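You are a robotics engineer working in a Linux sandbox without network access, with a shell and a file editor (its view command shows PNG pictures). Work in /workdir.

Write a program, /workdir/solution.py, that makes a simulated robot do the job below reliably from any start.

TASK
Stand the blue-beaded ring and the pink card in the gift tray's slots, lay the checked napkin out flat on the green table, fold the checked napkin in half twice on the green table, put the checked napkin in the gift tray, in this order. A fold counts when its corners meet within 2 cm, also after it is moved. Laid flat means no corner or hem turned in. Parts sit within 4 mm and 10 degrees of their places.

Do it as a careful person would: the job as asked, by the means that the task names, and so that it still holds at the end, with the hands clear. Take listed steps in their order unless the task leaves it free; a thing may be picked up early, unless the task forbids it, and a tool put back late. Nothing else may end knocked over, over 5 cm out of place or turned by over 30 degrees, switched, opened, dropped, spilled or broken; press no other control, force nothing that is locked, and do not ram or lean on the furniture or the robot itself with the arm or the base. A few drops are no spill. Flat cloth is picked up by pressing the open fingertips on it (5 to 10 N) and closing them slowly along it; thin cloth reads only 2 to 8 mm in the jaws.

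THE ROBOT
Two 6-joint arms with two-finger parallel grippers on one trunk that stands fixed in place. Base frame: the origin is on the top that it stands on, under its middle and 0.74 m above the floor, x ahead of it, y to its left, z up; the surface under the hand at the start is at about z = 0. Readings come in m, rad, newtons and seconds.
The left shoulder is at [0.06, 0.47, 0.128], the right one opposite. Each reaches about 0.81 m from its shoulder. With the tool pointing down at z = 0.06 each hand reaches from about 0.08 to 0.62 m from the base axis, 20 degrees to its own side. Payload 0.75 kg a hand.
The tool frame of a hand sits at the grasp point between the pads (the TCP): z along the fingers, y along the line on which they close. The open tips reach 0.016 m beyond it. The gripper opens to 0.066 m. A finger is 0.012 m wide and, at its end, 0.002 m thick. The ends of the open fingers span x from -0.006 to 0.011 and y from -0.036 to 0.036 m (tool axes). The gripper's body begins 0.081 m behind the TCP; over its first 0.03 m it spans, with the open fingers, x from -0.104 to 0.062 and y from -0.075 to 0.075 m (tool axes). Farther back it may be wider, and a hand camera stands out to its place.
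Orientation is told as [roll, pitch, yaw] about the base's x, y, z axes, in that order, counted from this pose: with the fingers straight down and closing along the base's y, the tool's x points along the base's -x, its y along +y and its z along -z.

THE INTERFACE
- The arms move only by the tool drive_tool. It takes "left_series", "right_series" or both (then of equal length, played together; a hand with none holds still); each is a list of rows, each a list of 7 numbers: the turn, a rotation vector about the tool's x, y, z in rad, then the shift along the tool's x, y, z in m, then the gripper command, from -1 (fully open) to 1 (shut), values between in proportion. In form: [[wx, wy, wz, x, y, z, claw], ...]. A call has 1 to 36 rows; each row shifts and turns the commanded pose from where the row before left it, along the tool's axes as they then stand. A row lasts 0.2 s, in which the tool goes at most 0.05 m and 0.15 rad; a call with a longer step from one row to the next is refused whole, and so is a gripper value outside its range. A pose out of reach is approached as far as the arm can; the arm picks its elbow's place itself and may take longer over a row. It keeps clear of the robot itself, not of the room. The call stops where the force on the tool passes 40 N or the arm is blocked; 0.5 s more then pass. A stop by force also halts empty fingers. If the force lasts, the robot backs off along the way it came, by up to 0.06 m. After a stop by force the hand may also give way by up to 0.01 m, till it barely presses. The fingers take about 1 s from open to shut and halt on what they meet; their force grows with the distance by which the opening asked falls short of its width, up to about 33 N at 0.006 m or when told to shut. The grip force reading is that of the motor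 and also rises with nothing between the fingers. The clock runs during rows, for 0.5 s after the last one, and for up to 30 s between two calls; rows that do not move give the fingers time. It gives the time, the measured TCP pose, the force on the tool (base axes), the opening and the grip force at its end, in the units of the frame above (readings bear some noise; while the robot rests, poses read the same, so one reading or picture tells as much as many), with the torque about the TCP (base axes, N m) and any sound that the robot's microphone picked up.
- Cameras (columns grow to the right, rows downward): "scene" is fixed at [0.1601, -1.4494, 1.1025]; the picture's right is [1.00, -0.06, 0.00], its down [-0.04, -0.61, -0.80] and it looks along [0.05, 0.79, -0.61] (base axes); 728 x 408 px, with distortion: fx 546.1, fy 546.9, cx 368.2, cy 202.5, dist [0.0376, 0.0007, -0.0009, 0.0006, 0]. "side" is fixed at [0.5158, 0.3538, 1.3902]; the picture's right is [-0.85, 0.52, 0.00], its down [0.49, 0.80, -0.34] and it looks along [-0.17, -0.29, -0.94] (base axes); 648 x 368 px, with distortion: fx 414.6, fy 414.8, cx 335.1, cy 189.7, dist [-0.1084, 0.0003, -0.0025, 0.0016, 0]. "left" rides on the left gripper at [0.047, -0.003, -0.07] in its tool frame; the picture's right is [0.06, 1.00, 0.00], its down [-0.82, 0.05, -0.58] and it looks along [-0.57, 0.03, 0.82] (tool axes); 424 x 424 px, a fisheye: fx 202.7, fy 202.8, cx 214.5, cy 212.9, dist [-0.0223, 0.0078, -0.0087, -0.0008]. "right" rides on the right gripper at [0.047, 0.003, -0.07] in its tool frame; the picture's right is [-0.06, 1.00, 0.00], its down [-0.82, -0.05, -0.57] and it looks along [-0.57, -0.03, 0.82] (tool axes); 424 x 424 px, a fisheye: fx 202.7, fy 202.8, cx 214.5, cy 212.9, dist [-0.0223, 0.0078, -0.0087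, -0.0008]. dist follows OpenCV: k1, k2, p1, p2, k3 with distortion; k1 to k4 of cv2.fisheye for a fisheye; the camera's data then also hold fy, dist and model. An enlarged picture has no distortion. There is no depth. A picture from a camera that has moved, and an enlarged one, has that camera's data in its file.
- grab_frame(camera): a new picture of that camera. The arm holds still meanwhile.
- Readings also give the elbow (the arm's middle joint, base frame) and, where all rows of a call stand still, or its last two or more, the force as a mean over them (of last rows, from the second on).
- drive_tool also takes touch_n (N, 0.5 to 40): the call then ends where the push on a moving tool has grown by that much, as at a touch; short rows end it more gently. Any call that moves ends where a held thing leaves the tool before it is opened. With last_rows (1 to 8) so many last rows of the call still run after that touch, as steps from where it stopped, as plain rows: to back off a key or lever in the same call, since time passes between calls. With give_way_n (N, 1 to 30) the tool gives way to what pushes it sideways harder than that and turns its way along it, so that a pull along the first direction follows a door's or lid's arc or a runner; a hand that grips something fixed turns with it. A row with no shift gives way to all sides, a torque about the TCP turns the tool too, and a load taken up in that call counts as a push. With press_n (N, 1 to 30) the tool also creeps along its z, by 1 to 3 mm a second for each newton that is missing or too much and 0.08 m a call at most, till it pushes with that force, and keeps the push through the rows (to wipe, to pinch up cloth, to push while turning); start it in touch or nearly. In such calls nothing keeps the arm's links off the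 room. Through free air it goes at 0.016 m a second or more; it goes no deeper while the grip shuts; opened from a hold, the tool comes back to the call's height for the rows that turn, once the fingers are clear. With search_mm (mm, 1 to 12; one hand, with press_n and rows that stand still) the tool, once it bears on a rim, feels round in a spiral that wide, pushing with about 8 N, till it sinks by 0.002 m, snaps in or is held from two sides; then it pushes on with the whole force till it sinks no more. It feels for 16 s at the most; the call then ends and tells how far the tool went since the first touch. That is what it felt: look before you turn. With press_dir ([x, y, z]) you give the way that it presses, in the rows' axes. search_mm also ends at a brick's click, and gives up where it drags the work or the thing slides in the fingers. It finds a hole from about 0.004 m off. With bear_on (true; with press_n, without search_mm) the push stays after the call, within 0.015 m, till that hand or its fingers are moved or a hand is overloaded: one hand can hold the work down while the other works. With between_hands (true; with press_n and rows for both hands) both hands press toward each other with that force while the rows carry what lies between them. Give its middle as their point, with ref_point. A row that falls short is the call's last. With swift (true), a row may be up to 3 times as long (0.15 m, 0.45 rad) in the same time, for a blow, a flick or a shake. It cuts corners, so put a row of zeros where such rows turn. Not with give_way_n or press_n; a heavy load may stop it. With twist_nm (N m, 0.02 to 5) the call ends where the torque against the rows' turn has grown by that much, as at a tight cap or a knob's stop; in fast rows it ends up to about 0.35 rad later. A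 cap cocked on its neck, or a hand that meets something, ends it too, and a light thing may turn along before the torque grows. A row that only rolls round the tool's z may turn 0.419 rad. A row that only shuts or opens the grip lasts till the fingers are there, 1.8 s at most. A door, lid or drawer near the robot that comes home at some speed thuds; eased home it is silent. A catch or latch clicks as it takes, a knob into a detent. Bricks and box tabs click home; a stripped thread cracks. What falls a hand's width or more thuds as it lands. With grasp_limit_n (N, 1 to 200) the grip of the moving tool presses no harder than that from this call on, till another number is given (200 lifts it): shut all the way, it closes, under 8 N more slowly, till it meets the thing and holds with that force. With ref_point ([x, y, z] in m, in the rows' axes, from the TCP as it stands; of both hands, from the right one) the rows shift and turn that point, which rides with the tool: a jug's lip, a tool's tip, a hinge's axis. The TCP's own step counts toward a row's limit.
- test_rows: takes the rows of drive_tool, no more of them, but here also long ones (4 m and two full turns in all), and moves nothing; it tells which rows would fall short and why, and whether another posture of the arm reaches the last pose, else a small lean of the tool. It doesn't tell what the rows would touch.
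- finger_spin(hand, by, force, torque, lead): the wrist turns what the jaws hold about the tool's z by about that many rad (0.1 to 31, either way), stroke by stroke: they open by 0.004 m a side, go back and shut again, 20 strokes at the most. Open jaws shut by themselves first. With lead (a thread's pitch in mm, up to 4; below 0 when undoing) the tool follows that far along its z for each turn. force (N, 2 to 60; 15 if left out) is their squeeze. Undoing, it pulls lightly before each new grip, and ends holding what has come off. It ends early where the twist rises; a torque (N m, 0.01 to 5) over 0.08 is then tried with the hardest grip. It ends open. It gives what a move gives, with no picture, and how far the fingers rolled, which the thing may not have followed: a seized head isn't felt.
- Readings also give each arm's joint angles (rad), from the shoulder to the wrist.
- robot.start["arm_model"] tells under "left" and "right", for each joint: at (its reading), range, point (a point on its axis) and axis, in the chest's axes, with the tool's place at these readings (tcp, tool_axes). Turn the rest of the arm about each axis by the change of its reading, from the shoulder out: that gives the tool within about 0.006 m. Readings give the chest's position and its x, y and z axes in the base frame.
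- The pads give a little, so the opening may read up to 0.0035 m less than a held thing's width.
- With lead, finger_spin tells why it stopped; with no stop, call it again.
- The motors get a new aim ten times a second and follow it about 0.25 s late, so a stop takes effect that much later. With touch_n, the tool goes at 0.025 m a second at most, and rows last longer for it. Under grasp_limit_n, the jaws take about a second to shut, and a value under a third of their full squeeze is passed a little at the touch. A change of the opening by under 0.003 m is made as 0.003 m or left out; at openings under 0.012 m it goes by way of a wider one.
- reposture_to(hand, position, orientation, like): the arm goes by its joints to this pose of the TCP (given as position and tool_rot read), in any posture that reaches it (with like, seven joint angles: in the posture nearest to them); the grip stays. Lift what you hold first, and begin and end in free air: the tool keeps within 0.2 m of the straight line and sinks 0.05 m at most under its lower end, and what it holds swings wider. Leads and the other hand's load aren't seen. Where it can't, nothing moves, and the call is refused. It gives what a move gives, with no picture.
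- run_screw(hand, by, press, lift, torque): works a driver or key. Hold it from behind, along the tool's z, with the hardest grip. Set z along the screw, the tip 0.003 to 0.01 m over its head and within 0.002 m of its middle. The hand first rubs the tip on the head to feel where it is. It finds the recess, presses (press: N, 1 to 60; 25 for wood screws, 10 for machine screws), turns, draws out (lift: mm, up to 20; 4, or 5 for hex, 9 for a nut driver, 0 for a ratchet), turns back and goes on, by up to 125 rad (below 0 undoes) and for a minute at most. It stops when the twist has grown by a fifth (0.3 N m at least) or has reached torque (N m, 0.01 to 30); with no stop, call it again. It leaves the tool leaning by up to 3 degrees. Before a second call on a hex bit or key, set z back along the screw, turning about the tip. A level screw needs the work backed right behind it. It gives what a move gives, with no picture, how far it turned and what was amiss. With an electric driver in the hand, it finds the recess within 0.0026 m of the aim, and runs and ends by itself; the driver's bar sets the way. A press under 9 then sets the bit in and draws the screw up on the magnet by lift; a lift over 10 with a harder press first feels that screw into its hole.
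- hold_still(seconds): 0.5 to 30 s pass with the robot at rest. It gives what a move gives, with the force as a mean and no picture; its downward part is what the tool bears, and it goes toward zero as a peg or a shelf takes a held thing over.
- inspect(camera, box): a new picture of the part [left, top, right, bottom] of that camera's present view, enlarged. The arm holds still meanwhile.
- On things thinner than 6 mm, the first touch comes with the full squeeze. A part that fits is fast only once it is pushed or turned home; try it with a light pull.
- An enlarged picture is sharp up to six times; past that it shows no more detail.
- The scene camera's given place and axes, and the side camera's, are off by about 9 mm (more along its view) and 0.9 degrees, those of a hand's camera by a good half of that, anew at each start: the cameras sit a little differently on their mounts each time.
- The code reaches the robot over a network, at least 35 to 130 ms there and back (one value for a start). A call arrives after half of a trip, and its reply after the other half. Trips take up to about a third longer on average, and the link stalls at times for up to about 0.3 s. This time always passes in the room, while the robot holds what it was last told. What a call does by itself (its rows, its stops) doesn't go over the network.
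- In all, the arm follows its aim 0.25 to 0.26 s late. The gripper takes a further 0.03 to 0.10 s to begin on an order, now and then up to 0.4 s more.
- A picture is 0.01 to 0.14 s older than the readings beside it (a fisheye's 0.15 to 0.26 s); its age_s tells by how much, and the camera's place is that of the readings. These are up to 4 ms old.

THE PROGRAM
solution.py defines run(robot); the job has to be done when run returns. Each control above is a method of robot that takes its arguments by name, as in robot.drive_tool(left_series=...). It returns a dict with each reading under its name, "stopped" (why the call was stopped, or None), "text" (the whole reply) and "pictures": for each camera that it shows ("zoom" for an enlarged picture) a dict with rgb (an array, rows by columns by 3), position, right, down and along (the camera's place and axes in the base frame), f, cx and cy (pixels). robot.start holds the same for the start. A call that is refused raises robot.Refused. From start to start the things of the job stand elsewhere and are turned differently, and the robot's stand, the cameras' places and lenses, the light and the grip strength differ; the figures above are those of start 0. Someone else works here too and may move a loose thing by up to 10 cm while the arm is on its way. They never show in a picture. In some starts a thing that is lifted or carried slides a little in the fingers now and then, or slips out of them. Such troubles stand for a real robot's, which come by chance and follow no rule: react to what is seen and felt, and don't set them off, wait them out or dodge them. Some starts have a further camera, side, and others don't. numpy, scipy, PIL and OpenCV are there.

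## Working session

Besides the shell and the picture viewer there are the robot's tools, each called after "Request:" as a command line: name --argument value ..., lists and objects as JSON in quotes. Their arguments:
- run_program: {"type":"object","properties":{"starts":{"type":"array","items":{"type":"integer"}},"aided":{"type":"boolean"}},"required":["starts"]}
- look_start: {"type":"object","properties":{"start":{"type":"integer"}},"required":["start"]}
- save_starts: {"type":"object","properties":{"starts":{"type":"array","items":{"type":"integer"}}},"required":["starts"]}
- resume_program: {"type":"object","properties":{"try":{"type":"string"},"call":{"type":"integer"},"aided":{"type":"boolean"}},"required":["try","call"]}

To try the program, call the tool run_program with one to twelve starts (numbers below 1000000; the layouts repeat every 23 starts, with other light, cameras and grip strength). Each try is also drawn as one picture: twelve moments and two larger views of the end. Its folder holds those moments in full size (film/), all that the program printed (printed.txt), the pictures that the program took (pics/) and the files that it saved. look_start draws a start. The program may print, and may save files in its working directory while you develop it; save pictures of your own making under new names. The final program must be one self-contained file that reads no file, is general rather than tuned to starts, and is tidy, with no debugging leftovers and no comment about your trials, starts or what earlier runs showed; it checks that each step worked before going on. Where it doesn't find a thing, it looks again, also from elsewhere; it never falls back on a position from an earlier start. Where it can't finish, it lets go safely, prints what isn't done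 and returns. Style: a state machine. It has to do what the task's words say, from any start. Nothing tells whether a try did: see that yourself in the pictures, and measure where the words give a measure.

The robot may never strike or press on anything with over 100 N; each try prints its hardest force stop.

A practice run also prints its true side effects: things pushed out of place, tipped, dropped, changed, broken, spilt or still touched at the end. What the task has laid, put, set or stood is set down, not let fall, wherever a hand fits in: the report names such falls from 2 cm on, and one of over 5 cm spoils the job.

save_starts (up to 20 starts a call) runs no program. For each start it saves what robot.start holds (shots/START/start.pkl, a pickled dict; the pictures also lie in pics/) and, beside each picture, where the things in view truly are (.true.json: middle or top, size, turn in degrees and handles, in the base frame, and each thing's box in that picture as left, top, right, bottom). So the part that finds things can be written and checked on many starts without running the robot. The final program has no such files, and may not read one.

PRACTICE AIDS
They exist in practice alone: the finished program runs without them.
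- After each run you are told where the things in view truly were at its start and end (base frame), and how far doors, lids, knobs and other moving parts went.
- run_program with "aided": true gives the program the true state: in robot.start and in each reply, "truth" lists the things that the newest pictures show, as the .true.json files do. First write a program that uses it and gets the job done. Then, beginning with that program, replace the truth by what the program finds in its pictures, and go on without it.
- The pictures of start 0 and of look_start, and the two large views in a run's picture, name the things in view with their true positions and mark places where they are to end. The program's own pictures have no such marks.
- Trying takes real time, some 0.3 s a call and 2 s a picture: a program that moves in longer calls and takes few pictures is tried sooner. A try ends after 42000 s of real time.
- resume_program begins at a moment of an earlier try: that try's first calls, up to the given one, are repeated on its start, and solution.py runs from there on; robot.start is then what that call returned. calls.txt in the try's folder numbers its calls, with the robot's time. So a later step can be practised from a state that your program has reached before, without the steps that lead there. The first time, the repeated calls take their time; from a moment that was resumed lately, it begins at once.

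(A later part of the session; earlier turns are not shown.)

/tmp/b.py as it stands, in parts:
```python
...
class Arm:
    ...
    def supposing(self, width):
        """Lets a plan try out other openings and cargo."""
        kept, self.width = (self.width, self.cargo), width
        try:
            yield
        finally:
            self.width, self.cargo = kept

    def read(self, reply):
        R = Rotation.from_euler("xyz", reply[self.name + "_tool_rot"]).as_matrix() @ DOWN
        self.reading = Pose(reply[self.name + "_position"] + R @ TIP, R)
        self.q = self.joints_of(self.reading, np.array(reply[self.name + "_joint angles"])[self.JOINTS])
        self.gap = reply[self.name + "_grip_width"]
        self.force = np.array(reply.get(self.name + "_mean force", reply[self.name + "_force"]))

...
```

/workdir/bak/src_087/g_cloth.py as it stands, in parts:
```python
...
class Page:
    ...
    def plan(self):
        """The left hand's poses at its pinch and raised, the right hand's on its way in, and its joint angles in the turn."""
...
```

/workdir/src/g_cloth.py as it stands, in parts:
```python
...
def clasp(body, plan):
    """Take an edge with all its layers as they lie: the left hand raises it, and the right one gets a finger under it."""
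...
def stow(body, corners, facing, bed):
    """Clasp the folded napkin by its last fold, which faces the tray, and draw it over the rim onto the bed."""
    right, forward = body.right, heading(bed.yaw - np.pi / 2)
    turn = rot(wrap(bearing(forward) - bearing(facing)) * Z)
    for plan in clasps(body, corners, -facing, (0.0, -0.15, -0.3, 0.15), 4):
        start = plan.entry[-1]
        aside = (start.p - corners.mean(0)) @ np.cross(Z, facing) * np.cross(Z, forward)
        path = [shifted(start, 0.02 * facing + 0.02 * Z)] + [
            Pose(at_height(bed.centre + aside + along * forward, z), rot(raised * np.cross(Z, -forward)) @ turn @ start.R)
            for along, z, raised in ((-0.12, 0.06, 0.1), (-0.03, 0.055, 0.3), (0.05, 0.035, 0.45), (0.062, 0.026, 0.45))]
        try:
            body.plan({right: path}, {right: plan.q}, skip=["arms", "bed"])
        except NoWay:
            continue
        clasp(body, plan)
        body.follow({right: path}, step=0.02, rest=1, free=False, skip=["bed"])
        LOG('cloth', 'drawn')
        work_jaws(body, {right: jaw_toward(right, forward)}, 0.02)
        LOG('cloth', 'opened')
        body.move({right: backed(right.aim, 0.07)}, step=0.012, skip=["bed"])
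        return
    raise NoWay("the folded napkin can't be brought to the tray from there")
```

```bash
cd /workdir; cat src/e_body.py; cat dev/lab.py dev/job.py dev/exp.py dev/drylab.py
```

```text
from d_calib import *

# ---------------------------------------------------------------------------- motion

ROW_SHIFT, ROW_TURN, ROWS = 0.038, 0.125, 36    # longest row that is planned, and rows in a call
CEILING = 0.075                                 # hands that travel keep above this
ARM_BASE = np.array([0.1, 0.08])                # radius and height of the room that an arm's base takes
NEAR_MISS = re.compile(r"\(row (\d+):[^)]*short by 0\.0(0[0-3]\d*)? m and 0\.0([0-6]\d*)? rad")     # a row that is passed over

Box = namedtuple("Box", "centre yaw size top")
Choice = namedtuple("Choice", "cost pose q")


def box_distance(box, points):
    local = (points - at_height(box.centre, 0)) @ rot(box.yaw * Z)
    return outside(np.abs(local) - [box.size[0] / 2, box.size[1] / 2, box.top])


class Room:
    """What the arms have to keep clear of. Walls may rise from the table's far and left edges."""

    def __init__(self, shoulders):
        self.shoulders = shoulders
        self.table = np.array([0.0, 0.72, 0.57, 0.07, 0.6])
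        self.frames, self.homes = {}, {}    # of the loose things: where they are, and where they were first grasped
        self.boxes = {"mast": Box(-0.02 * X, 0.0, (0.09, 0.045), 1.0),
                      "mast's foot": Box(np.zeros(3), 0.0, (0.1, 0.1), 0.1)}

    def distance(self, points, skip=()):
        """How far points are from the walls and the things on the table."""
        gaps = [self.table[1 + k] - 0.005 - points @ heading(self.table[0] + k * np.pi / 2) for k in (0, 1)]
        gaps += [drum_distance(shoulder, ARM_BASE, points) for shoulder in self.shoulders]
        return np.min(gaps + [box_distance(box, points) for name, box in self.boxes.items() if name not in skip], axis=0)

    def on_table(self, points):
        """How far points are inside the table's edges."""
        return np.min([self.table[1 + k] - points @ heading(self.table[0] + k * np.pi / 2) for k in range(4)], axis=0)

    def gaps(self, balls, skip=()):
        """Least gap of an arm's balls to the room, and to the table, which its fingers may touch."""
        centres, radii = balls
        return (self.distance(centres, skip) - radii).min(), (centres[:, 2] - radii)[:Arm.SOLID].min()

    def clearance(self, balls, skip=()):
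        return min(self.gaps(balls, skip))


def gap_between(balls, others):
    return (norm(balls[0][:, None] - others[0]) - balls[1][:, None] - others[1]).min()


class Body:
    """Moves both arms by poses that the hands truly are to have, and takes pictures."""

    def __init__(self, robot):
        self.robot = robot
        self.left, self.right = self.arms = [Arm(robot.start, name) for name in ("left", "right")]
        self.room = Room([arm.shoulder for arm in self.arms])
        self.greens = {}

    def other(self, arm):
        return self.right if arm is self.left else self.left

    def note(self, reply):
        for arm in self.arms:
            arm.read(reply)
        return reply

    def synchronise(self, arm):
        """Make the arm's commanded pose known, by sending it to where it is."""
        p, R = arm.reading
        turn = Rotation.from_matrix(R @ DOWN).as_euler("xyz")
        arm.take_reading_as_command()
        self.note(self.robot.reposture_to(hand=arm.name, position=(p - R @ TIP).tolist(),
                                          orientation=turn.tolist(), like=np.insert(arm.q, 2, 0.0).tolist()))

    def gaps(self, postures, skip=()):
        """Gap between the arms at these joint angles, and of each to the room, the table and the ceiling."""
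        balls = {arm: arm.balls(postures.get(arm, arm.goal)) for arm in self.arms}
        return np.array([[1.0 if "arms" in skip else gap_between(*balls.values()) - 0.01, *self.room.gaps(balls[arm], skip),
                          (balls[arm][0][:, 2] - balls[arm][1]).min() - CEILING] for arm in postures])

    def clearance(self, postures, skip=()):
        return self.gaps(postures, skip)[:, :3].min()

    def ranked(self, arm, poses, costs=None, skip=()):
        """Those poses that the arm has reach and room for, with their cost and joint angles, easiest first."""
        choices = []
        for pose, cost in zip(poses, np.zeros(len(poses)) if costs is None else costs):
            q = arm.solve(pose)
            room = -1 if q is None else self.room.clearance(arm.balls(q), skip=skip)
            if room > 0.003:
                cost += (np.exp(-room / 0.015) + np.exp(-arm.margin(q) / 0.15) + 0.5 * (1 + pose.R[2, 2])
                         + 0.05 * norm(q - arm.goal) + 0.03 * q[5] ** 2)
                choices.append(Choice(cost, pose, q))
        return sorted(choices, key=lambda choice: choice.cost)

    def play(self, tracks, free=True, **options):
        """Run tracks, each a list of joint angles and openings; a short one waits at its end."""
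        series, marks, length = {arm: [] for arm in tracks}, [], max(len(track) for track in tracks.values())
        for i in range(length):
            steps = {arm: (arm.command, *arm.order(*track[min(i, len(track) - 1)])) for arm, track in tracks.items()}
            parts = max(rows_between(old, new, 0.047, 0.145) for old, new, _ in steps.values())
            marks += [i] * parts
            for arm, (old, new, claw) in steps.items():
                poses = [blend(old, new, k / parts) for k in range(parts + 1)]
                series[arm] += [drive_row(a, b, claw) for a, b in zip(poses, poses[1:])]
        for first in range(0, len(marks), ROWS):
            reply = self.note(self.robot.drive_tool(
                **{arm.name + "_series": rows[first:first + ROWS] for arm, rows in series.items()}, **options))
            if reply["stopped"] or "approached as far as" in reply["text"]:
                for arm in tracks:
                    arm.berth += 0.005 * ("the robot's body" in reply["text"])
                    self.synchronise(arm)
                near_miss = not reply["stopped"] and NEAR_MISS.search(reply["text"])
                if near_miss:
                    done = marks[first + int(near_miss[1]) - 1] + 1
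                    rest = {arm: track[done:] or track[-1:] for arm, track in tracks.items()}
                    return self.play(rest, free, **options) if done < length else None
                for arm in tracks:
                    arm.push = np.zeros(3)
                why = reply["stopped"] or "a row fell short"
                raise Lost(why) if "left the tool" in why else Stopped(why)
        for arm in tracks if free else ():
            arm.learn()

    def plan(self, paths, starts, step=ROW_SHIFT, skip=()):
        """Joint angles, row by row, that take the hands in straight lines through equally long lists of poses."""
        corners = {arm: [arm.pose_at(starts[arm])] + list(path) for arm, path in paths.items()}
        least = min(0.0, self.clearance(starts, skip=skip) - 0.002)
        rows = [starts]
        for k in range(min(map(len, paths.values()))):
            count = max(rows_between(*corner[k:k + 2], step, ROW_TURN) for corner in corners.values())
            for t in np.arange(1, count + 1) / count:
                poses = {arm: blend(*corner[k:k + 2], t) for arm, corner in corners.items()}
                rows.append({arm: arm.solve(pose, rows[-1][arm]) for arm, pose in poses.items()})
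                if any(q is None for q in rows[-1].values()) or self.clearance(rows[-1], skip=skip) < least:
                    raise NoWay(f"no way through {[pose.p.round(2).tolist() for pose in poses.values()]}")
        return {arm: [row[arm] for row in rows[1:]] for arm in paths}

    def run(self, plans, widths=None, rest=0, **options):
        self.play({arm: [(q, (widths or {}).get(arm, arm.width)) for q in plan + plan[-1:] * rest]
                   for arm, plan in plans.items()}, **options)

    def follow(self, paths, step=ROW_SHIFT, skip=(), **options):
        self.run(self.plan(paths, {arm: arm.goal for arm in paths}, step, skip), **options)

    def move(self, poses, **options):
        self.follow({arm: [pose] for arm, pose in poses.items()}, **options)

    def swing(self, stops):
        """Joint angles, row by row, that pass through these postures with each joint at an even pace."""
        rows = []
        for a, b in zip(stops, stops[1:]):
            ways = [[arm.pose_at(q) for q in np.linspace(a[arm], b[arm], 7)] for arm in a]
            pace = max(max(norm(v.p - u.p) / ROW_SHIFT, norm(rotvec(v.R @ u.R.T)) / ROW_TURN)
                       for way in ways for u, v in zip(way, way[1:]))
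            count = max(1, int(np.ceil(6 * pace)))
            rows += [{arm: a[arm] + (b[arm] - a[arm]) * (i + 1) / count for arm in a} for i in range(count)]
        return rows

    def detours(self, starts, ends):
        """Lists of postures to pass through, the simplest first."""
        def raised(postures, by, apart):
            found = {arm: arm.solve(arm.upright(pose.p + by * Z + apart * arm.side * Y, yaw_of(pose.R)), q)
                     for arm, q in postures.items() for pose in [arm.pose_at(q)]}
            return {arm: postures[arm] if q is None else q for arm, q in found.items()}

        yield []
        lifts = [(raised(starts, *way), raised(ends, *way)) for way in ((0.06, 0), (0.06, 0.1), (0.15, 0))]
        for first, last in lifts:
            yield from ([first], [last], [first, last])
            for arm in starts if len(starts) > 1 else ():
                yield [first, {**first, arm: last[arm]}, last]
        aside = {arm: np.r_[arm.parked[:5], (starts[arm][5] + ends[arm][5]) / 2] for arm in starts}
        for (first, _), (_, last) in itertools.product(lifts[1:], repeat=2):
            for arm in starts:
                yield [first, {**first, arm: aside[arm]}, {**last, arm: aside[arm]}, last]
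            yield [first, aside, last]
        rng = np.random.default_rng(0)
        for _ in range(60):
            via = {arm: (first[arm] + last[arm]) / 2 + rng.normal(0, 0.35, 6) * [1, 1, 1, 0.5, 1, 1] for arm in starts}
            if all(arm.margin(q) > 0 for arm, q in via.items()):
                yield from ([via], [first, via, last])

    def travel(self, postures, widths=None, rest=1, skip=()):
        """Take the arms to these joint angles by a way that is well clear of everything."""
        starts = {arm: arm.goal for arm in postures}
        at_start, at_end = (self.gaps(stop, skip) - 0.003 for stop in (starts, postures))
        for vias in self.detours(starts, postures):
            rows = self.swing([starts, *vias, postures])
            if all((self.gaps(row, skip) > np.minimum(at_start + 0.003 * i, at_end + 0.003 * (len(rows) - 1 - i))
                    .clip(None, [0.012, 0.015, 0.02, 0.02])).all() for i, row in enumerate(rows)):
                return self.run({arm: [row[arm] for row in rows] for arm in postures}, widths, rest)
        raise NoWay("no free way for the arms")

    def alone(self, arm, q):
        """Postures for this arm at q, with the other one out of the way."""
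        return {arm: q, self.other(arm): self.other(arm).parked}

    def settle(self, poses, tolerance=0.001, tries=3, skip=()):
        """Move in free air, and correct till the fingertips are within a tolerance."""
        for _ in range(tries):
            poses = {arm: pose for arm, pose in poses.items() if norm(arm.pose.p - pose.p) > tolerance}
            if poses:
                self.move(poses, rest=1, skip=skip)

    def bear_down(self, arms, force):
        """From just above, lower the fingertips till they sink no more, and press with this force."""
        for arm in arms:
            arm.push = -force * Z
        for _ in range(10):
            heights = {arm: arm.pose.p[2] for arm in arms}
            self.play({arm: [(arm.goal, arm.width)] * 2 for arm in arms}, free=False)
            arms = [arm for arm in arms if heights[arm] - arm.pose.p[2] > 0.0008]
            if not arms:
                return
            for arm in arms:
                sunk = shifted(arm.chain(arm.goal)[0], (arm.pose.p[2] - heights[arm]) * Z)
                arm.goal = arm.invert(sunk, arm.goal)[0]
        raise Trouble("the fingertips found nothing to bear on")

    def grip(self, widths, pace=None, **options):
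        """Set the openings; with a pace, by about so much in each row."""
        count = 1 if pace is None else max(1, int(max(abs(w - arm.width) for arm, w in widths.items()) / pace))
        self.play({arm: [(arm.goal + 0.0003 * ((count - 1 - i) % 2), arm.width + (w - arm.width) * (i + 1) / count)
                         for i in range(count)] for arm, w in widths.items()}, free=False, **options)

    def look(self, arm):
        data = self.robot.grab_frame(camera=arm.name)["pictures"][arm.name]
        return Picture(arm, data, self.greens.get(arm))

    def zoom(self, arm, point, radius):
        """An enlarged picture of a ball around a point."""
        view = View(self.robot.start["pictures"][arm.name], arm.camera_at(arm.q))
        half = view.focal[0] * min(np.arctan2(radius, norm(point - view.p)), 0.64)
        box = np.clip(view.project(point) + [[-half], [half]], 0, 2 * view.centre.min())
        data = self.robot.inspect(camera=arm.name, box=[int(v) for v in box.ravel()])["pictures"]["zoom"]
        return Picture(arm, data, self.greens.get(arm))


# Tips' x, y (toward the arm's own side) and z, the tool's yaw (inward) and lean, and the lean's bearing.
SURVEY = {"left": [(0.38, 0.33, 0.24, 0.3, 0.0, 0.3), (0.33, 0.34, 0.18, -0.9, 0.0, 0.0),
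                   (0.36, 0.25, 0.16, 0.9, -0.3, 0.9), (0.30, 0.22, 0.20, 2.3, -0.1, 0.9),
                   (0.24, 0.12, 0.17, 2.6, 0.2, 2.0), (0.33, 0.00, 0.20, 1.5, 0.35, 1.2),
                   (0.42, -0.08, 0.15, 1.3, 0.75, 1.0), (0.27, -0.12, 0.16, 1.0, 0.7, 1.2)],
          "right": [(0.36, 0.16, 0.22, 0.9, 0.3, 0.9), (0.27, 0.14, 0.17, 2.4, 0.0, 0.9),
                    (0.26, 0.36, 0.24, 0.0, -0.2, 0.5), (0.38, 0.30, 0.14, -0.7, 0.0, 0.0),
                    (0.31, 0.32, 0.17, 0.9, -0.35, 0.6), (0.45, 0.36, 0.19, 0.1, -0.1, 0.3),
                    (0.33, 0.42, 0.20, -1.4, 0.2, -0.8), (0.42, 0.42, 0.13, 2.0, 0.3, 1.5)]}


def survey(body, higher):
    """Pictures of the table from a round of postures, raised by so much."""
    pictures = []
    for stop in zip(*(SURVEY[arm.name] for arm in body.arms)):
        postures = {}
        for arm, (x, y, z, yaw, lean, toward) in zip(body.arms, stop):
            postures[arm] = arm.solve(Pose(np.array([x, arm.side * y, z + higher]),
                                           attitude(-arm.side * yaw, lean, -arm.side * toward)))
        body.travel(postures, widths=dict.fromkeys(body.arms, OPEN))
        pictures += [body.look(arm) for arm in body.arms]
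    return pictures
"""dev: single cloth experiments from resumed moments"""
from exp import *
def old(robot,path):
    d,b,q=resume(robot,path)
    for a in b.arms: a.cargo=None; a.berth=0.008
    b.room.shoulders=[a.shoulder for a in b.arms]; b.room.frames={}; b.room.homes={}
    b.room.boxes['bed']=b.room.boxes.pop('gift tray')
    return d,b,q
def corners(d,cam='scene'):
    r=d.inspect(camera=cam,box=[200,60,520,340]) if cam=='scene' else d.inspect(camera=cam,box=[150,150,270,270])
    return np.array(d.truth['checked napkin']['own_corners'])
def mm(p): return str((np.asarray(p)*1e3).round().astype(int))
def lens(d,pairs):
    C=corners(d); return ' '.join('%.0f(z%.0f)'%(1e3*norm((C[i]-C[j])[:2]),1e3*max(C[i,2],C[j,2])) for i,j in pairs)
def down(b,poses,bite,force):
    b.travel({a:a.solve(hovering(a,poses[a],0.05)) if a in poses else a.parked for a in b.arms},widths=dict.fromkeys(poses,bite))
    b.move({a:shifted(p,0.01*Z) for a,p in poses.items()},step=0.025,rest=1,skip=['bed'])
    b.move(poses,step=0.008,rest=1,free=False,skip=['bed']); b.bear_down(list(poses),force)
def rise(b,arms,by,step=0.004):
    for a in arms: a.push=np.zeros(3)
    b.move({a:shifted(a.aim,by*Z) for a in arms},step=step,free=False,skip=['bed'])
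def two_layers(d,b,arm,x,y,across,bite,force,pairs,pace=0.006,shut=0.0,restore=True):
    pose=pinch_choices(b,arm,Grip(np.array([x,y,0]),across),[0])[0].pose
    s='x%.3f y%.3f bite %.3f F %d shut %.4f: '%(x,y,bite,force,shut)+lens(d,pairs)
    down(b,{arm:pose},bite,force); s+=' at '+mm(arm.pose.p)+' f%.0f'%arm.force[2]
    b.grip({arm:shut},pace=pace); s+=' | shut %.4f '%arm.gap+lens(d,pairs)
    rise(b,[arm],0.018); s+=' | %.4f'%arm.gap; rise(b,[arm],0.045,0.02); s+=' up %.4f '%arm.gap+lens(d,pairs)
    print(s)
    if restore:
        b.move({arm:shifted(pose,0.002*Z)},step=0.015,rest=1,free=False); b.bear_down([arm],5); b.grip({arm:OPEN},pace=0.01); rise(b,[arm],0.04,0.02)
def shot(d,tag,pic): keep(d,tag,pic)
def runno():
    import re; return int(re.search(r'runs/(\d+)_',os.getcwd()).group(1))
def close_look(d,b,arm,c,out,tag,r=0.05):
    eye=b.ranked(arm,[Pose(at_height(c+0.0*out,0.05),attitude(y,l)) for y in np.arange(-3,3,0.4) for l in(0,0.3,0.6)])[0]
    b.travel(b.alone(arm,eye.q),widths={arm:OPEN}); keep(d,tag,b.zoom(arm,c-0.02*out,r))
def slide(b,arm,by,step=0.008): b.move({arm:shifted(arm.aim,by)},step=step,free=False,skip=['bed'])
_old=old
def old(robot,path):
    d,b,q=_old(robot,path)
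    if type(robot).__name__=='Fake': robot.body=b; sys.stdout=sys.__stdout__
    return d,b,q
def runno():
    import re; return int(os.environ.get('RUN') or re.search(r'runs/(\d+)_',os.getcwd()).group(1))
def lean_of(pose): return np.arctan2(pose.R[:,2]@heading(yaw_of(pose.R)),-pose.R[2,2])
def shove(b,grips,goal,turn,force=4):
    mid=np.mean([g.p for g in grips.values()],0); best=[]
    for _,ch in compatible(b,{a:pinch_choices(b,a,g,[0])[:10] for a,g in grips.items()})[:12]:
        ends={a:level_choices(b,a,at_height(goal+rot(turn*Z)@(grips[a].p-mid),TOUCH),[yaw_of(c.pose.R)+turn],[0.0]) for a,c in ch.items()}
        for _,e in compatible(b,ends)[:2]:
            paths={a:[Pose(at_height(mid+t*(goal-mid)+rot(t*turn*Z)@(grips[a].p-mid),TOUCH),attitude(yaw_of(c.pose.R)+t*turn,lean_of(c.pose)*(1-t)+t*lean_of(e[a].pose))) for t in np.linspace(0,1,7)[1:]] for a,c in ch.items()}
            try: b.plan(paths,{a:c.q for a,c in ch.items()})
            except NoWay: continue
            down(b,{a:c.pose for a,c in ch.items()},0.048,force)
            dz={a:a.aim.p[2]-TOUCH for a in ch}
            b.follow({a:[shifted(p,dz[a]*Z) for p in P] for a,P in paths.items()},step=0.012,free=False); return
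    raise NoWay('shove')
def old_job(robot,path,folds,facing):
    d,b,q=old(robot,path); job=Job.__new__(Job); job.__dict__.update(body=b,room=b.room,left=b.left,right=b.right,visits=Counter(),done=3,unsure=set(),napkin=BENCH,top=None,folds=folds,facing=facing,used=[],ears=0)
    job.note_tray(np.array([0.33,-0.33,0.0])); hook(d,job)
    if type(robot).__name__=='Fake': fake_tops(job)
    return d,b,job
class FakeTop(TopView):
    def __init__(s,c,yaw,size): s.c=rectangle(c,yaw,size,0.002); s.middle=s.c.mean(0); s.outline=s.c; s.area=np.prod(size)
    def quad(s): return Quad(s.c,norm(np.roll(s.c,-1,0)-s.c),0.002,np.zeros(4))
def fake_tops(job):
    HOOK[0]=lambda tag,*a: print(tag,*[x for x in a if isinstance(x,(str,Exception))]) if tag in('state','trouble') else print(tag,*a) if tag=='page' else None
    def see(b,near):
        if job.visits['stow_napkin']: return FakeTop(job.room.boxes['bed'].centre,0,(0.17,0.17))
        return FakeTop(near,bearing(job.facing),(0.17 if job.folds else 0.34,0.34 if job.folds<2 else 0.17))
    i_job.see_napkin=see; i_job.find_tray=lambda b,t:t
def at_view(robot,path,folds,facing,first):
    """go on from an overview; first is any checkpoint of that start"""
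    d=begin(robot); _,d.start,T,*_=pickle.load(open(first,'rb')); d.truth={**T,**d.truth}; d.n=int(os.path.basename(path)[:3])
    b,pics,C=load_view(path); b.robot=d; d.body=b
    if type(robot).__name__=='Fake': robot.body=b; sys.stdout=sys.__stdout__
    job=Job.__new__(Job); job.__dict__.update(body=b,room=b.room,left=b.left,right=b.right,visits=Counter(),done=3,unsure=set(),napkin=BENCH,top=TopView(pics,b.room),folds=folds,facing=facing,used=[],ears=0)
    job.note_tray(np.array([0.33,-0.33,0.0])); hook(d,job)
    if type(robot).__name__=='Fake': fake_tops(job)
    return d,b,job
def fold_test(robot,path,variants,first):
    v=variants[runno()-first]; V.update(v)
    d,job,st=go_on(robot,path); b=job.body; print('variant',v)
    if type(robot).__name__=='Fake': robot.body=b; sys.stdout=sys.__stdout__; fake_tops(job)
    i_job.STATES['second_fold']=State(job.visits['second_fold'],'inspect_napkin'); job.visits['second_fold']-=1; Job.finish=lambda s:None
    for k in('flatten','place_napkin','stow_napkin'): i_job.STATES[k]=State(0,None)
    job.run('second_fold'); print('at',d.n)
"""dev wrapper: the job with logging against the truth"""
from aided import *
import i_job
from i_job import *
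NAMES={'cornered ring':'blue-beaded ring','ring':'blue-beaded ring','fallen ring':'blue-beaded ring','card':'pink card','stand':'card stand','block':'ring block','full stand':'card stand'}
def tr(d,n):
    t=d.truth.get(NAMES[n]); return '%s %s y%.0f t%.0f'%(n,(np.array(t['centre'])*1e3).round().astype(int),t['yaw'],t['tilt']) if t else ''
def ntr(d):
    t=d.truth.get('checked napkin')
    if not t or 'own_corners' not in t: return None,''
    C=np.array(t['own_corners']); D=norm(C[:,None]-C)*1e3
    s='open %.2f top %.0f'%(t['lies_open'],t['top_z']*1e3)
    if D.max()<60: s+=' worst %.0f '%D.max()+' '.join(str((c*1e3).round().astype(int)) for c in C[np.argsort(-C[:,2])])
    elif np.sort(D,1)[:,1].max()<50: s+=' pairs %.0f %.0f '%(np.sort(D,1)[:,1].min(),np.sort(D,1)[:,1].max())+' '.join(str((c*1e3).round().astype(int)) for c in C[np.lexsort((-C[:,2],C[:,1]>C[:,1].mean()))])
    return C,s
def hook(d,job,verbose=1):
    b=job.body; cur=['ring']; store=[]; os.makedirs('v',exist_ok=True); last={}
    def dump(name,obj):
        b.robot=None; pickle.dump(obj,open(name,'wb')); b.robot=d
    def peek():
        if d.truth: d.inspect(camera='right',box=[150,150,270,270])
    import g_cloth
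    if not hasattr(g_cloth,'ov0'): g_cloth.ov0=g_cloth.overview
    def ov(body,c):
        last['pics']=g_cloth.ov0(body,c); return last['pics']
    g_cloth.overview=ov
    def log(tag,*a):
        if tag=='state':
            print(f'{d.n} t{d.t:.0f} == {a[0]}')
            if a[0]!='inspect_napkin': dump(f'c{d.n:03d}.pkl',(d.n,d.start,d.truth,job,a[0]))
        elif tag=='trouble':
            import traceback; print('   at','<'.join(f'{f.name}:{f.lineno}' for f in traceback.extract_tb(a[0].__traceback__)[:0:-1]))
        elif tag=='fit':
            p,name,f,q,f0=a; cv2.imwrite(f'v/{d.n:03d}_{name.replace(" ","")}_{p.arm.name}.png',fitpic(p)[...,::-1])
            if name in NAMES: cur[0]=name
            dump(f'v/{d.n:03d}_fit.pkl',(b,name,p.arm.name,p.data,p.q,p.width,f0,f,dict(d.truth)))
            print(f' {d.n} fit {p.arm.name[0]} {name} {told(f,f0)} q{q:.2f}', '|',tr(d,cur[0]))
        elif tag=='gripped': print(f' {d.n} gripped {a[0].gap} lean {np.degrees(np.arccos(min(1,-a[0].pose.R[2,2]))):.0f}')
        elif tag in('at','down'): print(f' {d.n} {tag}',told(a[1]))
        elif tag=='slot': peek(); print(f' {d.n} {a[1]}',told(a[2]),a[0].force.round(),'|',tr(d,cur[0]))
        elif tag=='any ring': print(f' {d.n} any ring',told(a[0]),round(a[1],2),'|',tr(d,'ring'))
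        elif tag=='napkin':
            tv=a[0]; C,s=ntr(d); q,_,dev,cuts=tv.quad(); last['tv']=tv; last['C']=C; last['f']=f'v/{d.n:03d}_top.png'
            print(f' {d.n} NAP area {tv.area:.4f} dev {dev*1e3:.0f} sides',(norm(np.roll(q,-1,0)-q)*1e3).round().astype(int),'folds',a[1],'|',s,'cuts',(cuts*1e3).round().astype(int))
            cv2.imwrite(last['f'],draw(tv,C)); dump(f'v/{d.n:03d}_top.pkl',(b,[(p.arm.name,p.data,p.q,p.width) for p in last['pics']],C))
        elif tag in('hem','trail'):
            pts=[g.p for g in a[0].grips] if tag=='hem' else [p.p for p in a[0].values()]
            print(f' {d.n} {tag}','%.2f%s'%(a[0].merit,'L' if a[0].lengthwise else '') if tag=='hem' else [x.name for x in a[0]],*[(p[:2]*1e3).round().astype(int) for p in pts])
            cv2.imwrite(last['f'],draw(last['tv'],last['C'],pts))
        elif tag=='press': last['press']=[((x.pose.p-P.p)*1e3).round(1).tolist() for x,P in a[0].items()]
        elif tag=='shut': last['shut']=[x.gap for x in a[0]]
        elif tag=='lifted': print(f' {d.n} pinch',last['press'],last.get('shut'),[x.gap for x in a[0]])
        elif tag in('cloth','slid'):
            if d.truth:
                if tag=='cloth' and a[0] in('ridge',): keep(d,a[0],b.zoom(b.left,at_height(b.right.pose.p+0.05*Y,0.01),0.045))
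                else: film(d,a[0] if a else tag,('scene',),at_height(np.mean([x.pose.p for x in b.arms if x.pose.p[2]<0.15],0),0.02),0.16)
                C=ntr(d)[0]; print(f' {d.n}',tag,*a,*['%s %.4f'%((x.pose.p*1e3).round().astype(int),x.gap) for x in b.arms if x.pose.p[2]<0.15],'|',*[(c*1e3).round().astype(int) for c in C])
        elif tag=='taut': print(f' {d.n} span {a[0]:.3f} -> {a[1]:.3f}',[x.gap for x in b.arms])
        elif tag=='laid':
            if job.folds>0: peek(); print(f' {d.n} laid',ntr(d)[1])
        elif tag=='flip':
            if a[0]: print(f' {d.n} FLIP')
        elif tag in('calibrated','tray','page'): print(' ',tag,*a)
    HOOK[0]=log
def report(d): print('END',int(d.t),'calls',d.n,*[tr(d,n) for n in('ring','card','stand','block')],ntr(d)[1])
def whole(robot):
    d=begin(robot); job=Job(d); d.body=job.body; hook(d,job); job.run(); report(d)
def go_on(robot,path,state=None):
    d=begin(robot); d.n,d.start,T,job,st=pickle.load(open(path,'rb')); d.truth={**T,**d.truth}; d.body=job.body; job.body.robot=d
    hook(d,job); return d,job,state or st
"""dev: capped runs with the truth deciding what is flat or folded"""
from job import *
import g_cloth, f_map
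TCAP=[760]
def true_folds(d):
    t=d.truth['checked napkin']; C=np.array(t['own_corners']); D=np.sort(norm(C[:,None]-C),1)
    if D.max()<0.0205: return 2
    if D[:,1].max()<0.02 and D[:,2].min()>0.3: return 1
    if D[:,1].min()>0.329 and t['lies_open']>=0.96: return 0
    return None
def sides(d):
    t=d.truth['checked napkin']; C=np.array(t['own_corners']); c=C.mean(0); o=np.argsort(np.arctan2(*(C-c)[:,1::-1].T))
    return ' '.join('%d:%s'%(i,(C[i]*1e3).round().astype(int)) for i in o)
def gated(d,job,cap,gate=True,films=True):
    own=g_cloth.folds_of; log0=HOOK[0]
    def log(tag,*a):
        if tag=='napkin':
            log0(tag,a[0],(own(a[0].quad()),true_folds(d)))
            if d.truth['checked napkin']['lies_open']>0.8: print('     ',sides(d))
            return
        if tag=='state' and d.t>TCAP[0]: i_job.STATES.update({k:State(0,None) for k in('flatten','ring','card')})
        if tag=='centre': print(f' {d.n} centre',*[np.round(x,4) if not isinstance(x,Arm) else '' for x in a]); return
        if tag=='taut':
            log0(tag,*a)
            if films: film(d,'taut',('scene',),[0.42,0,0.2],0.27); print('     hang',sides(d))
            return
        if tag=='laid':
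            if films: film(d,'laid',('scene',),[0.38,0,0.03],0.24); print(f' {d.n} laid',ntr(d)[1],sides(d))
            return
        log0(tag,*a)
    HOOK[0]=log
    if gate: i_job.folds_of=lambda quad: true_folds(d)
    i_job.STATES['inspect_napkin']=State(job.visits['inspect_napkin']+cap,'inspect_napkin')
    i_job.STATES['flatten']=State(job.visits['flatten']+cap-1,'inspect_napkin')
def batch(variants,cap):
    def go(robot):
        v=variants[startno()]; V.update(v); d=begin(robot); print('variant',v)
        job=Job(d); d.body=job.body; hook(d,job); gated(d,job,cap,gate=False)
        finish=job.finish; job.finish=lambda:None; job.__dict__.pop('finish'); Job.finish,fin=(lambda s:None),Job.finish
        job.run()
        if job.visits['inspect_napkin']==0:
            print('RIGID FAILED',job.done); job.recover(Trouble('x'),False); job.room.boxes.pop('napkin',None); job.run('inspect_napkin')
        fin(job); report(d)
    return guarded(go)
import sys,os; sys.path[:0]=['/workdir','/workdir/dev','/workdir/src']
os.environ['RUN']=sys.argv[1]; os.makedirs('/tmp/dry',exist_ok=True); os.chdir('/tmp/dry')
from fake import *
import solution
r=Fake(int(sys.argv[2]) if sys.argv[2:] else 6); r.start['truth']=[]; solution.run(r); print('robot time',r.t)
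```

```bash
cd /workdir; cat src/a_head.py src/b_arm.py; grep -n "TRAY_PARTS" -A8 src/f_things.py src/d_calib.py | head -60
```

```text
"""Pack the gift tray: ring and card into their slots, napkin spread, folded twice and laid in.

Lengths are in metres and angles in radians, all in the base frame unless a name says otherwise.
A hand's pose has the tool's axes and lies between the fingertips.
"""
import itertools
import re
from collections import Counter, namedtuple
from contextlib import contextmanager

import cv2
import numpy as np
from scipy import ndimage
from scipy.optimize import least_squares
from scipy.spatial.transform import Rotation

X, Y, Z = np.eye(3)
OPEN = 0.066                                # widest opening of the jaws
TIP = np.array([0.0035, 0.0, 0.016])        # middle of the fingertips, in the tool frame
DOWN = np.diag([-1.0, 1.0, -1.0])           # tool axes with the fingers straight down


HOOK = [lambda *a, **k: None]  # dev
LOG = lambda *a, **k: HOOK[0](*a, **k)  # dev


class Trouble(Exception):
    """A step did not work out."""


class Unseen(Trouble):
    """A thing is not in the pictures."""


class NoWay(Trouble):
    """A move was not made, for lack of reach or room."""


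class Stopped(Trouble):
    """The robot ended a move early."""


class Lost(Stopped):
    """What a hand held has left it."""


# ---------------------------------------------------------------------------- geometry

Pose = namedtuple("Pose", "p R")


def norm(v):
    return np.linalg.norm(v, axis=-1)


def unit(v):
    v = np.asarray(v, float)
    return v / np.maximum(norm(v), 1e-12)[..., None]


def rot(w):
    return cv2.Rodrigues(np.asarray(w, float))[0]


def rotvec(R):
    return Rotation.from_matrix(R).as_rotvec()


def nearest_rotation(M):
    u, _, v = np.linalg.svd(M)
    return u @ v


def wrap(angle, period=2 * np.pi):
    return (angle + period / 2) % period - period / 2


def heading(angle):
    return np.array([np.cos(angle), np.sin(angle), 0.0])


def bearing(v):
    return np.arctan2(v[1], v[0])


def at_height(p, z):
    return np.array([p[0], p[1], z], float)


def attitude(yaw, lean=0.0, toward=None):
    """Tool axes turned by yaw about the vertical, the fingers leaning toward a bearing."""
    toward = yaw if toward is None else toward
    return rot(lean * heading(toward - np.pi / 2)) @ rot(yaw * Z) @ DOWN


def yaw_of(R):
    """The yaw that attitude() takes to give these axes."""
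    M = R @ DOWN
    return np.arctan2(M[1, 0] - M[0, 1], M[0, 0] + M[1, 1])


def compose(a, b):
    """Pose b, told in a's axes, in the frame that a is told in."""
    return Pose(a.p + a.R @ b.p, a.R @ b.R)


def inverse(a):
    return Pose(-a.R.T @ a.p, a.R.T)


def shifted(pose, by):
    return Pose(pose.p + by, pose.R)


def backed(pose, by):
    """A hand's pose, drawn back along its fingers."""
    return shifted(pose, -by * pose.R[:, 2])


def blend(a, b, t):
    return Pose(a.p + (b.p - a.p) * t, rot(rotvec(b.R @ a.R.T) * t) @ a.R)


def outside(beyond):
    """Distance from a solid, given how far a point lies beyond its faces."""
    return norm(np.maximum(beyond, 0)) + np.minimum(beyond.max(-1), 0)


def drum_distance(centre, size, points):
    """Distance from an upright drum of some radius and height."""
    return outside(np.stack([norm((points - centre)[..., :2]), points[..., 2]], -1) - size)


def rectangle(centre, yaw, size, z):
    """Corners, counter-clockwise, of a level rectangle whose first side runs along yaw."""
    signs = np.array([[-1, -1], [1, -1], [1, 1], [-1, 1]]) * np.asarray(size) / 2
    return at_height(centre, z) + signs @ [heading(yaw), heading(yaw + np.pi / 2)]
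from a_head import *

# ---------------------------------------------------------------------------- arms


class Arm:
    """One arm: its kinematics, the errors of its readings, and what it was last told."""

    JOINTS = [0, 1, 3, 4, 5, 6]
    # Spread of the errors: joint zeros, place and tilt of the base, place and turn of the camera.
    SPREAD = np.array([0.03] * 6 + [0.003] * 3 + [0.003] * 2 + [0.006] * 3 + [0.007] * 3)
    STIFFNESS = np.array([200.0, 400.0, 190.0, 50.0, 50.0, 20.0])       # of the joints, N m per rad
    # Balls that enclose the gripper's body and camera: x, y, z from the fingertips, and radius.
    HAND = np.array([[0.045, 0.0, -0.09, 0.025], [-0.09, 0.0, -0.112, 0.022], [-0.045, 0.0, -0.125, 0.035],
                     [0.0, 0.055, -0.12, 0.03], [0.0, -0.055, -0.12, 0.03], [0.0, 0.0, -0.14, 0.045]])
    FINGER = np.array([[-0.005, 0.016, -0.068, 0.026], [-0.003, 0.011, -0.04, 0.018], [-0.001, 0.005, -0.015, 0.011]])
    SOLID = 16                                                          # so many balls come before the fingers'
    NO_BALLS = np.zeros((0, 4))
    # The robot keeps these balls of the hand out of a drum of this radius and height round the arm's base.
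    ENVELOPE = np.array([[x, side * y, z, radius] for side in (1, -1) for x, y, z, radius in (
        (-0.006, 0.034, -0.054, 0.023), (-0.067, 0.028, -0.117, 0.022), (0.029, 0.038, -0.102, 0.024))])
    DRUM = np.array([0.117, 0.083])

    def __init__(self, start, name):
        self.name = name
        self.side = 1 if name == "left" else -1
        model = start["arm_model"][name]
        chest, axes = np.array(start["chest position"]), np.array(start["chest axes"])
        self.zero = np.array(model["at"])[self.JOINTS]
        self.limits = np.array(model["range"])[self.JOINTS]
        self.points = np.array(model["point"])[self.JOINTS] @ axes + chest
        self.axes = unit(np.array(model["axis"])[self.JOINTS] @ axes)
        R = nearest_rotation((np.array(model["tool_axes"]) @ axes).T)
        self.tool = Pose(np.array(model["tcp"]) @ axes + chest + R @ TIP, R)
        self.shoulder = self.points[1]
        self.errors = np.zeros(len(self.SPREAD))
        self.read(start)
        self.mount = compose(inverse(self.reading), camera_pose(start["pictures"][name]))
        self.bias, self.push = np.zeros(6), np.zeros(3)
        self.berth = 0.008                  # that the hand gives the drum
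        self.cargo = None                   # the rigid thing in the hand
        self.width = OPEN if self.gap > OPEN - 0.003 else self.gap
        self.take_reading_as_command()

    @contextmanager
    def supposing(self, width):
        """Lets a plan try out other openings and cargo."""
        kept, self.width = (self.width, self.cargo), width
        try:
            yield
        finally:
            self.width, self.cargo = kept

    def read(self, reply):
        R = Rotation.from_euler("xyz", reply[self.name + "_tool_rot"]).as_matrix() @ DOWN
        self.reading = Pose(reply[self.name + "_position"] + R @ TIP, R)
        self.q = self.joints_of(self.reading, np.array(reply[self.name + "_joint angles"])[self.JOINTS])
        self.gap = reply[self.name + "_grip_width"]
        self.force = np.array(reply.get(self.name + "_mean force", reply[self.name + "_force"]))

    def take_reading_as_command(self):
        self.command, self.goal, self.way = self.reading, self.q, np.zeros(6)

    def chain(self, q):
        """Tool pose, and a point and the direction of each joint's axis, at these joint angles."""
        R, t = np.eye(3), np.zeros(3)
        points, axes = np.empty((6, 3)), np.empty((6, 3))
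        for j in range(6):
            points[j], axes[j] = R @ self.points[j] + t, R @ self.axes[j]
            R = R @ rot(self.axes[j] * (q[j] - self.zero[j]))
            t = points[j] - R @ self.points[j]
        return Pose(R @ self.tool.p + t, R @ self.tool.R), points, axes

    def invert(self, pose, seed):
        """Joint angles next to the seed that come nearest to a pose, and by how much they miss it."""
        q = np.array(seed, float)
        for _ in range(25):
            (p, R), points, axes = self.chain(q)
            miss = np.r_[pose.p - p, 0.2 * rotvec(pose.R @ R.T)]
            if norm(miss) < 1e-6:
                break
            J = np.r_[np.cross(axes, p - points).T, 0.2 * axes.T]
            step = np.linalg.solve(J.T @ J + 1e-6 * np.eye(6), J.T @ miss)
            q += step * min(1.0, 0.5 / np.abs(step).max())
        return q, norm(miss)

    def joints_of(self, reading, seed):
        q, miss = self.invert(reading, seed)
        return q if miss < 1e-4 and np.abs(q - seed).max() < 0.005 else np.array(seed)

    def pose_at(self, q, errors=None):
        """Where the tool truly is when the joints read q."""
        e = self.errors if errors is None else errors
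        p, R = self.chain(q + e[:6])[0]
        tilt = rot([e[9], e[10], 0.0])
        return Pose(self.shoulder + tilt @ (p - self.shoulder) + e[6:9], tilt @ R)

    def mount_with(self, errors):
        return Pose(self.mount.p + errors[11:14], rot(errors[14:17]) @ self.mount.R)

    def camera_at(self, q, errors=None):
        e = self.errors if errors is None else errors
        return compose(self.pose_at(q, e), self.mount_with(e))

    @property
    def parked(self):
        """Joint angles at which the arm is out of the other one's way."""
        return self.solve(self.upright(np.array([0.34, 0.44 * self.side, 0.24]), -0.5 * self.side))

    @property
    def load(self):
        """Balls round the cargo."""
        return self.cargo.balls if self.cargo else self.NO_BALLS

    @property
    def pose(self):
        return self.pose_at(self.q)

    @property
    def aim(self):
        return self.pose_at(self.goal)

    def balls(self, q):
        """Centres and radii of balls that enclose the arm, its fingers and its load."""
        (p, R), points, axes = self.chain(q + self.errors[:6])
        shoulder, elbow, wrist = points[[1, 2, 4]]
        knee = elbow + 0.06 * np.sign(self.axes[1] @ np.cross(self.tool.p - self.shoulder, Z)) * unit(
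            np.cross(axes[1], elbow - shoulder))
        finger = self.FINGER + [0, self.width / 2, 0, 0]
        hand = np.r_[self.HAND, finger, finger * [1, -1, 1, 1], self.load]
        centres = np.r_[np.linspace(shoulder, knee, 5)[1:], np.linspace(elbow, wrist, 6), p + hand[:, :3] @ R.T]
        return centres, np.r_[[0.045] * 10, hand[:, 3]]

    def posture_for(self, pose):
        """A first guess of the joint angles: elbow up, forearm unrolled, wrist bent down."""
        out = pose.p - 0.216 * pose.R[:, 2] - self.shoulder
        sense = self.axes[0, 2]
        q = np.array([sense * bearing(out), 0.0, 1.5, 0.0, 1.5, 0.0])
        R = self.chain(q)[0].R
        swing = np.cross(R[:, 2], pose.R[:, 2])
        R = rot(unit(swing) * np.arctan2(norm(swing), R[:, 2] @ pose.R[:, 2])) @ R
        q[5] = np.sign(self.axes[5] @ self.tool.R[:, 2]) * rotvec(R.T @ pose.R)[2]
        return q

    def solve(self, pose, seed=None):
        """The joint readings at which the tool truly has this pose, or None if it can't."""
        e = self.errors
        untilt = rot([-e[9], -e[10], 0.0])
        ideal = Pose(self.shoulder + untilt @ (pose.p - self.shoulder - e[6:9]), untilt @ pose.R)
        q, miss = self.invert(ideal, self.posture_for(ideal) if seed is None else seed + e[:6])
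        q -= e[:6]
        if seed is None:
            q[5] = wrap(q[5])
        return q if miss < 1e-4 and self.margin(q) > 0 else None

    def upright(self, tip, yaw, least=0.0):
        """The pose at a point that leans outward no more than the arm needs to reach it."""
        upper, fore, hand = norm(np.diff([self.shoulder, self.points[2], self.points[4], self.tool.p], axis=0))
        out, leans = tip - self.shoulder, np.arange(least, 1.75, 0.02)
        far, high = norm(out[:2]) - hand * np.sin(leans), out[2] + hand * np.cos(leans)
        span = np.hypot(far, high)
        dip = np.arccos(np.clip((span ** 2 + fore ** 2 - upper ** 2) / (2 * span * fore), -1, 1))
        bend = np.pi / 2 - leans + np.arctan2(high, far) - dip
        strain = np.maximum(span - upper - fore + 0.036, 0) * 30 + np.maximum(bend - self.limits[4, 1] + 0.2, 0)
        return Pose(np.asarray(tip, float), attitude(yaw, leans[np.argmin(strain + 0.3 * leans)], bearing(out)))

    def margin(self, q):
        """How far a posture is from the joints' ends, a straight elbow, a straight wrist and the arm's base."""
        ends = min((q - self.limits[:, 0]).min(), (self.limits[:, 1] - q).min()) - 0.05
        p, R = self.chain(q)[0]
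        base = drum_distance(self.shoulder, self.DRUM, p + self.ENVELOPE[:, :3] @ R.T) - self.ENVELOPE[:, 3]
        return min(ends, q[2] - 0.4, q[4] - 0.2, 20 * (base.min() - self.berth))

    def lead(self, q):
        """By how much the joints' command has to lead them against sag and friction, and to push."""
        (p, _), points, axes = self.chain(q)
        reach = norm((points[4] - self.shoulder)[:2])
        sag = np.array([0.0, -0.05 * reach, -0.0045, 0.0, -0.0015, 0.0])
        friction = np.array([0.0033, 0.009 + 0.018 * reach, 0.006, 0.0025, 0.003, 0.005])
        return self.bias + sag + self.way * friction + np.cross(axes, p - points) @ self.push / self.STIFFNESS

    def learn(self):
        """At rest in free air: take up a part of what the joints that moved fell short of their goal."""
        short = 0.6 * np.clip(self.goal - self.q, -0.02, 0.02) * (np.abs(self.way) == 1)
        self.bias, self.goal = self.bias + short, self.goal - short

    def order(self, q, width):
        """The pose to command next, so that the joints go to q, and the gripper's value for this width."""
        self.way = np.clip(self.way + (q - self.goal) / 0.001, -1, 1)
        self.goal, self.width = q, width
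        self.command = self.chain(q + self.lead(q))[0]
        return self.command, np.clip(1 - 2 * width / OPEN, -1, 1)


def drive_row(old, new, claw):
    shift, turn = compose(inverse(old), new)
    return [float(v) for v in np.r_[rotvec(turn), shift + TIP - turn @ TIP, claw]]


def rows_between(a, b, step, turn):
    """How many rows it takes from one pose to another."""
    return int(max(1, np.ceil(norm(b.p - a.p) / step), np.ceil(norm(rotvec(b.R @ a.R.T)) / turn)))


def camera_pose(data):
    axes = np.array([data["right"], data["down"], data["along"]], float)
    return Pose(np.array(data["position"], float), nearest_rotation(axes.T))
src/f_things.py:286:TRAY_PARTS = {"bed": Box(-0.025 * X, 0.0, (0.24, 0.24), 0.005),
src/f_things.py-287-              "slots": Box(0.1225 * X, 0.0, (0.055, 0.25), 0.031),
src/f_things.py-288-              "near rim": Box(-0.1475 * X, 0.0, (0.005, 0.25), 0.031),
src/f_things.py-289-              "left rim": Box(0.1225 * Y, 0.0, (0.3, 0.005), 0.031),
src/f_things.py-290-              "right rim": Box(-0.1225 * Y, 0.0, (0.3, 0.005), 0.031)}
src/f_things.py-291-SLOTTED = {"ring": Box(0.1223 * X + 0.06 * Y, -np.pi / 2, (0.099, 0.037), 0.0305),
src/f_things.py-292-           "card": Box(0.1223 * X - 0.06 * Y, np.pi / 2, (0.099, 0.031), 0.0305)}
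src/f_things.py-293-
src/f_things.py-294-
```

```bash
cd /workdir; python - <<'E'
s=open('src/g_cloth.py').read()
s=s.replace('''        try:
            body.plan({right: path}, {right: plan.q}, skip=["arms", "bed"])
        except NoWay:
            continue
        clasp(body, plan)''','''        try:
            with right.supposing(0.02):
                body.plan({right: path}, {right: plan.q}, skip=["arms", "bed"])
        except NoWay:
            continue
        clasp(body, plan)''')
open('src/g_cloth.py','w').write(s)
E
python dev/drylab.py 88 15 2>&1 | tail -30
```

```text
state second_fold
page [[-0.2, -0.1, -1.0, -1.0], [-0.1, -0.6, -0.8, -1.0], [0.7, 0.5, -0.5, 0.5]]
state inspect_napkin
state place_napkin
state inspect_napkin
state place_napkin
state inspect_napkin
state stow_napkin
page [[0.1, -0.2, -1.0, 0.1], [0.6, -0.2, -0.8, 0.2], [-0.1, 0.8, -0.6, -1.0]]
state inspect_napkin
state block_back
All done.
END 95 calls 342 ring [ 454 -270   51] y90 t0 card [ 454 -390   43] y90 t0 stand [256 443  13] y-50 t0 block [123 290  15] y-74 t0 open 0.51 top 10 pairs 4 6 [ 216 -157    1] [ 213 -152    1] [ 550 -118    5] [ 550 -115    3]
robot time 95.2
```

Request:
resume_program --try "078_start61" --call 296 --aided true

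```text
start 61: the program ran to its end; ended at 596 s after 69 calls; force stops 0; side effects: none; picture: runs/088_start61/film.png
truly, at the start (base frame, m): blue-beaded ring middle [0.087, 0.217, 0.038], turned 177.0 degrees; pink card middle [0.257, 0.444, 0.038], turned -51.0 degrees; checked napkin middle [0.426, 0.271, 0.022], its own corners [[0.341, 0.341, 0.001], [0.37, 0.213, 0.001], [0.39, 0.226, 0.025], [0.544, 0.361, 0.001]], 21% lying open; green table top [0.33, 0.005, 0.0], turned -90.0 degrees; gift tray top [0.305, -0.33, 0.005], turned -90.0 degrees; card stand middle [0.258, 0.444, 0.013], turned -51.0 degrees; ring block middle [0.123, 0.29, 0.015], turned -74.0 degrees; gift tray middle [0.33, -0.33, 0.016], turned -90.0 degrees
truly, at the end (base frame, m): blue-beaded ring middle [0.454, -0.27, 0.051], turned 90.0 degrees; pink card middle [0.454, -0.39, 0.043], turned 90.0 degrees; checked napkin middle [0.324, -0.33, 0.008], its own corners [[0.391, -0.231, 0.014], [0.394, -0.251, 0.008], [0.393, -0.253, 0.01], [0.389, -0.226, 0.011]], 27% lying open; green table top [0.33, 0.005, 0.0], turned -90.0 degrees; gift tray top [0.306, -0.331, 0.005], turned -90.0 degrees; card stand middle [0.256, 0.443, 0.013], turned -50.0 degrees; gift tray middle [0.331, -0.33, 0.016], turned -90.0 degrees; ring block middle [0.123, 0.29, 0.015], turned -74.0 degrees; fretwork pane middle [0.142, -0.7, 0.053], turned 0.0 degrees; fretwork pane middle [0.142, -0.75, 0.053], turned 0.0 degrees
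```

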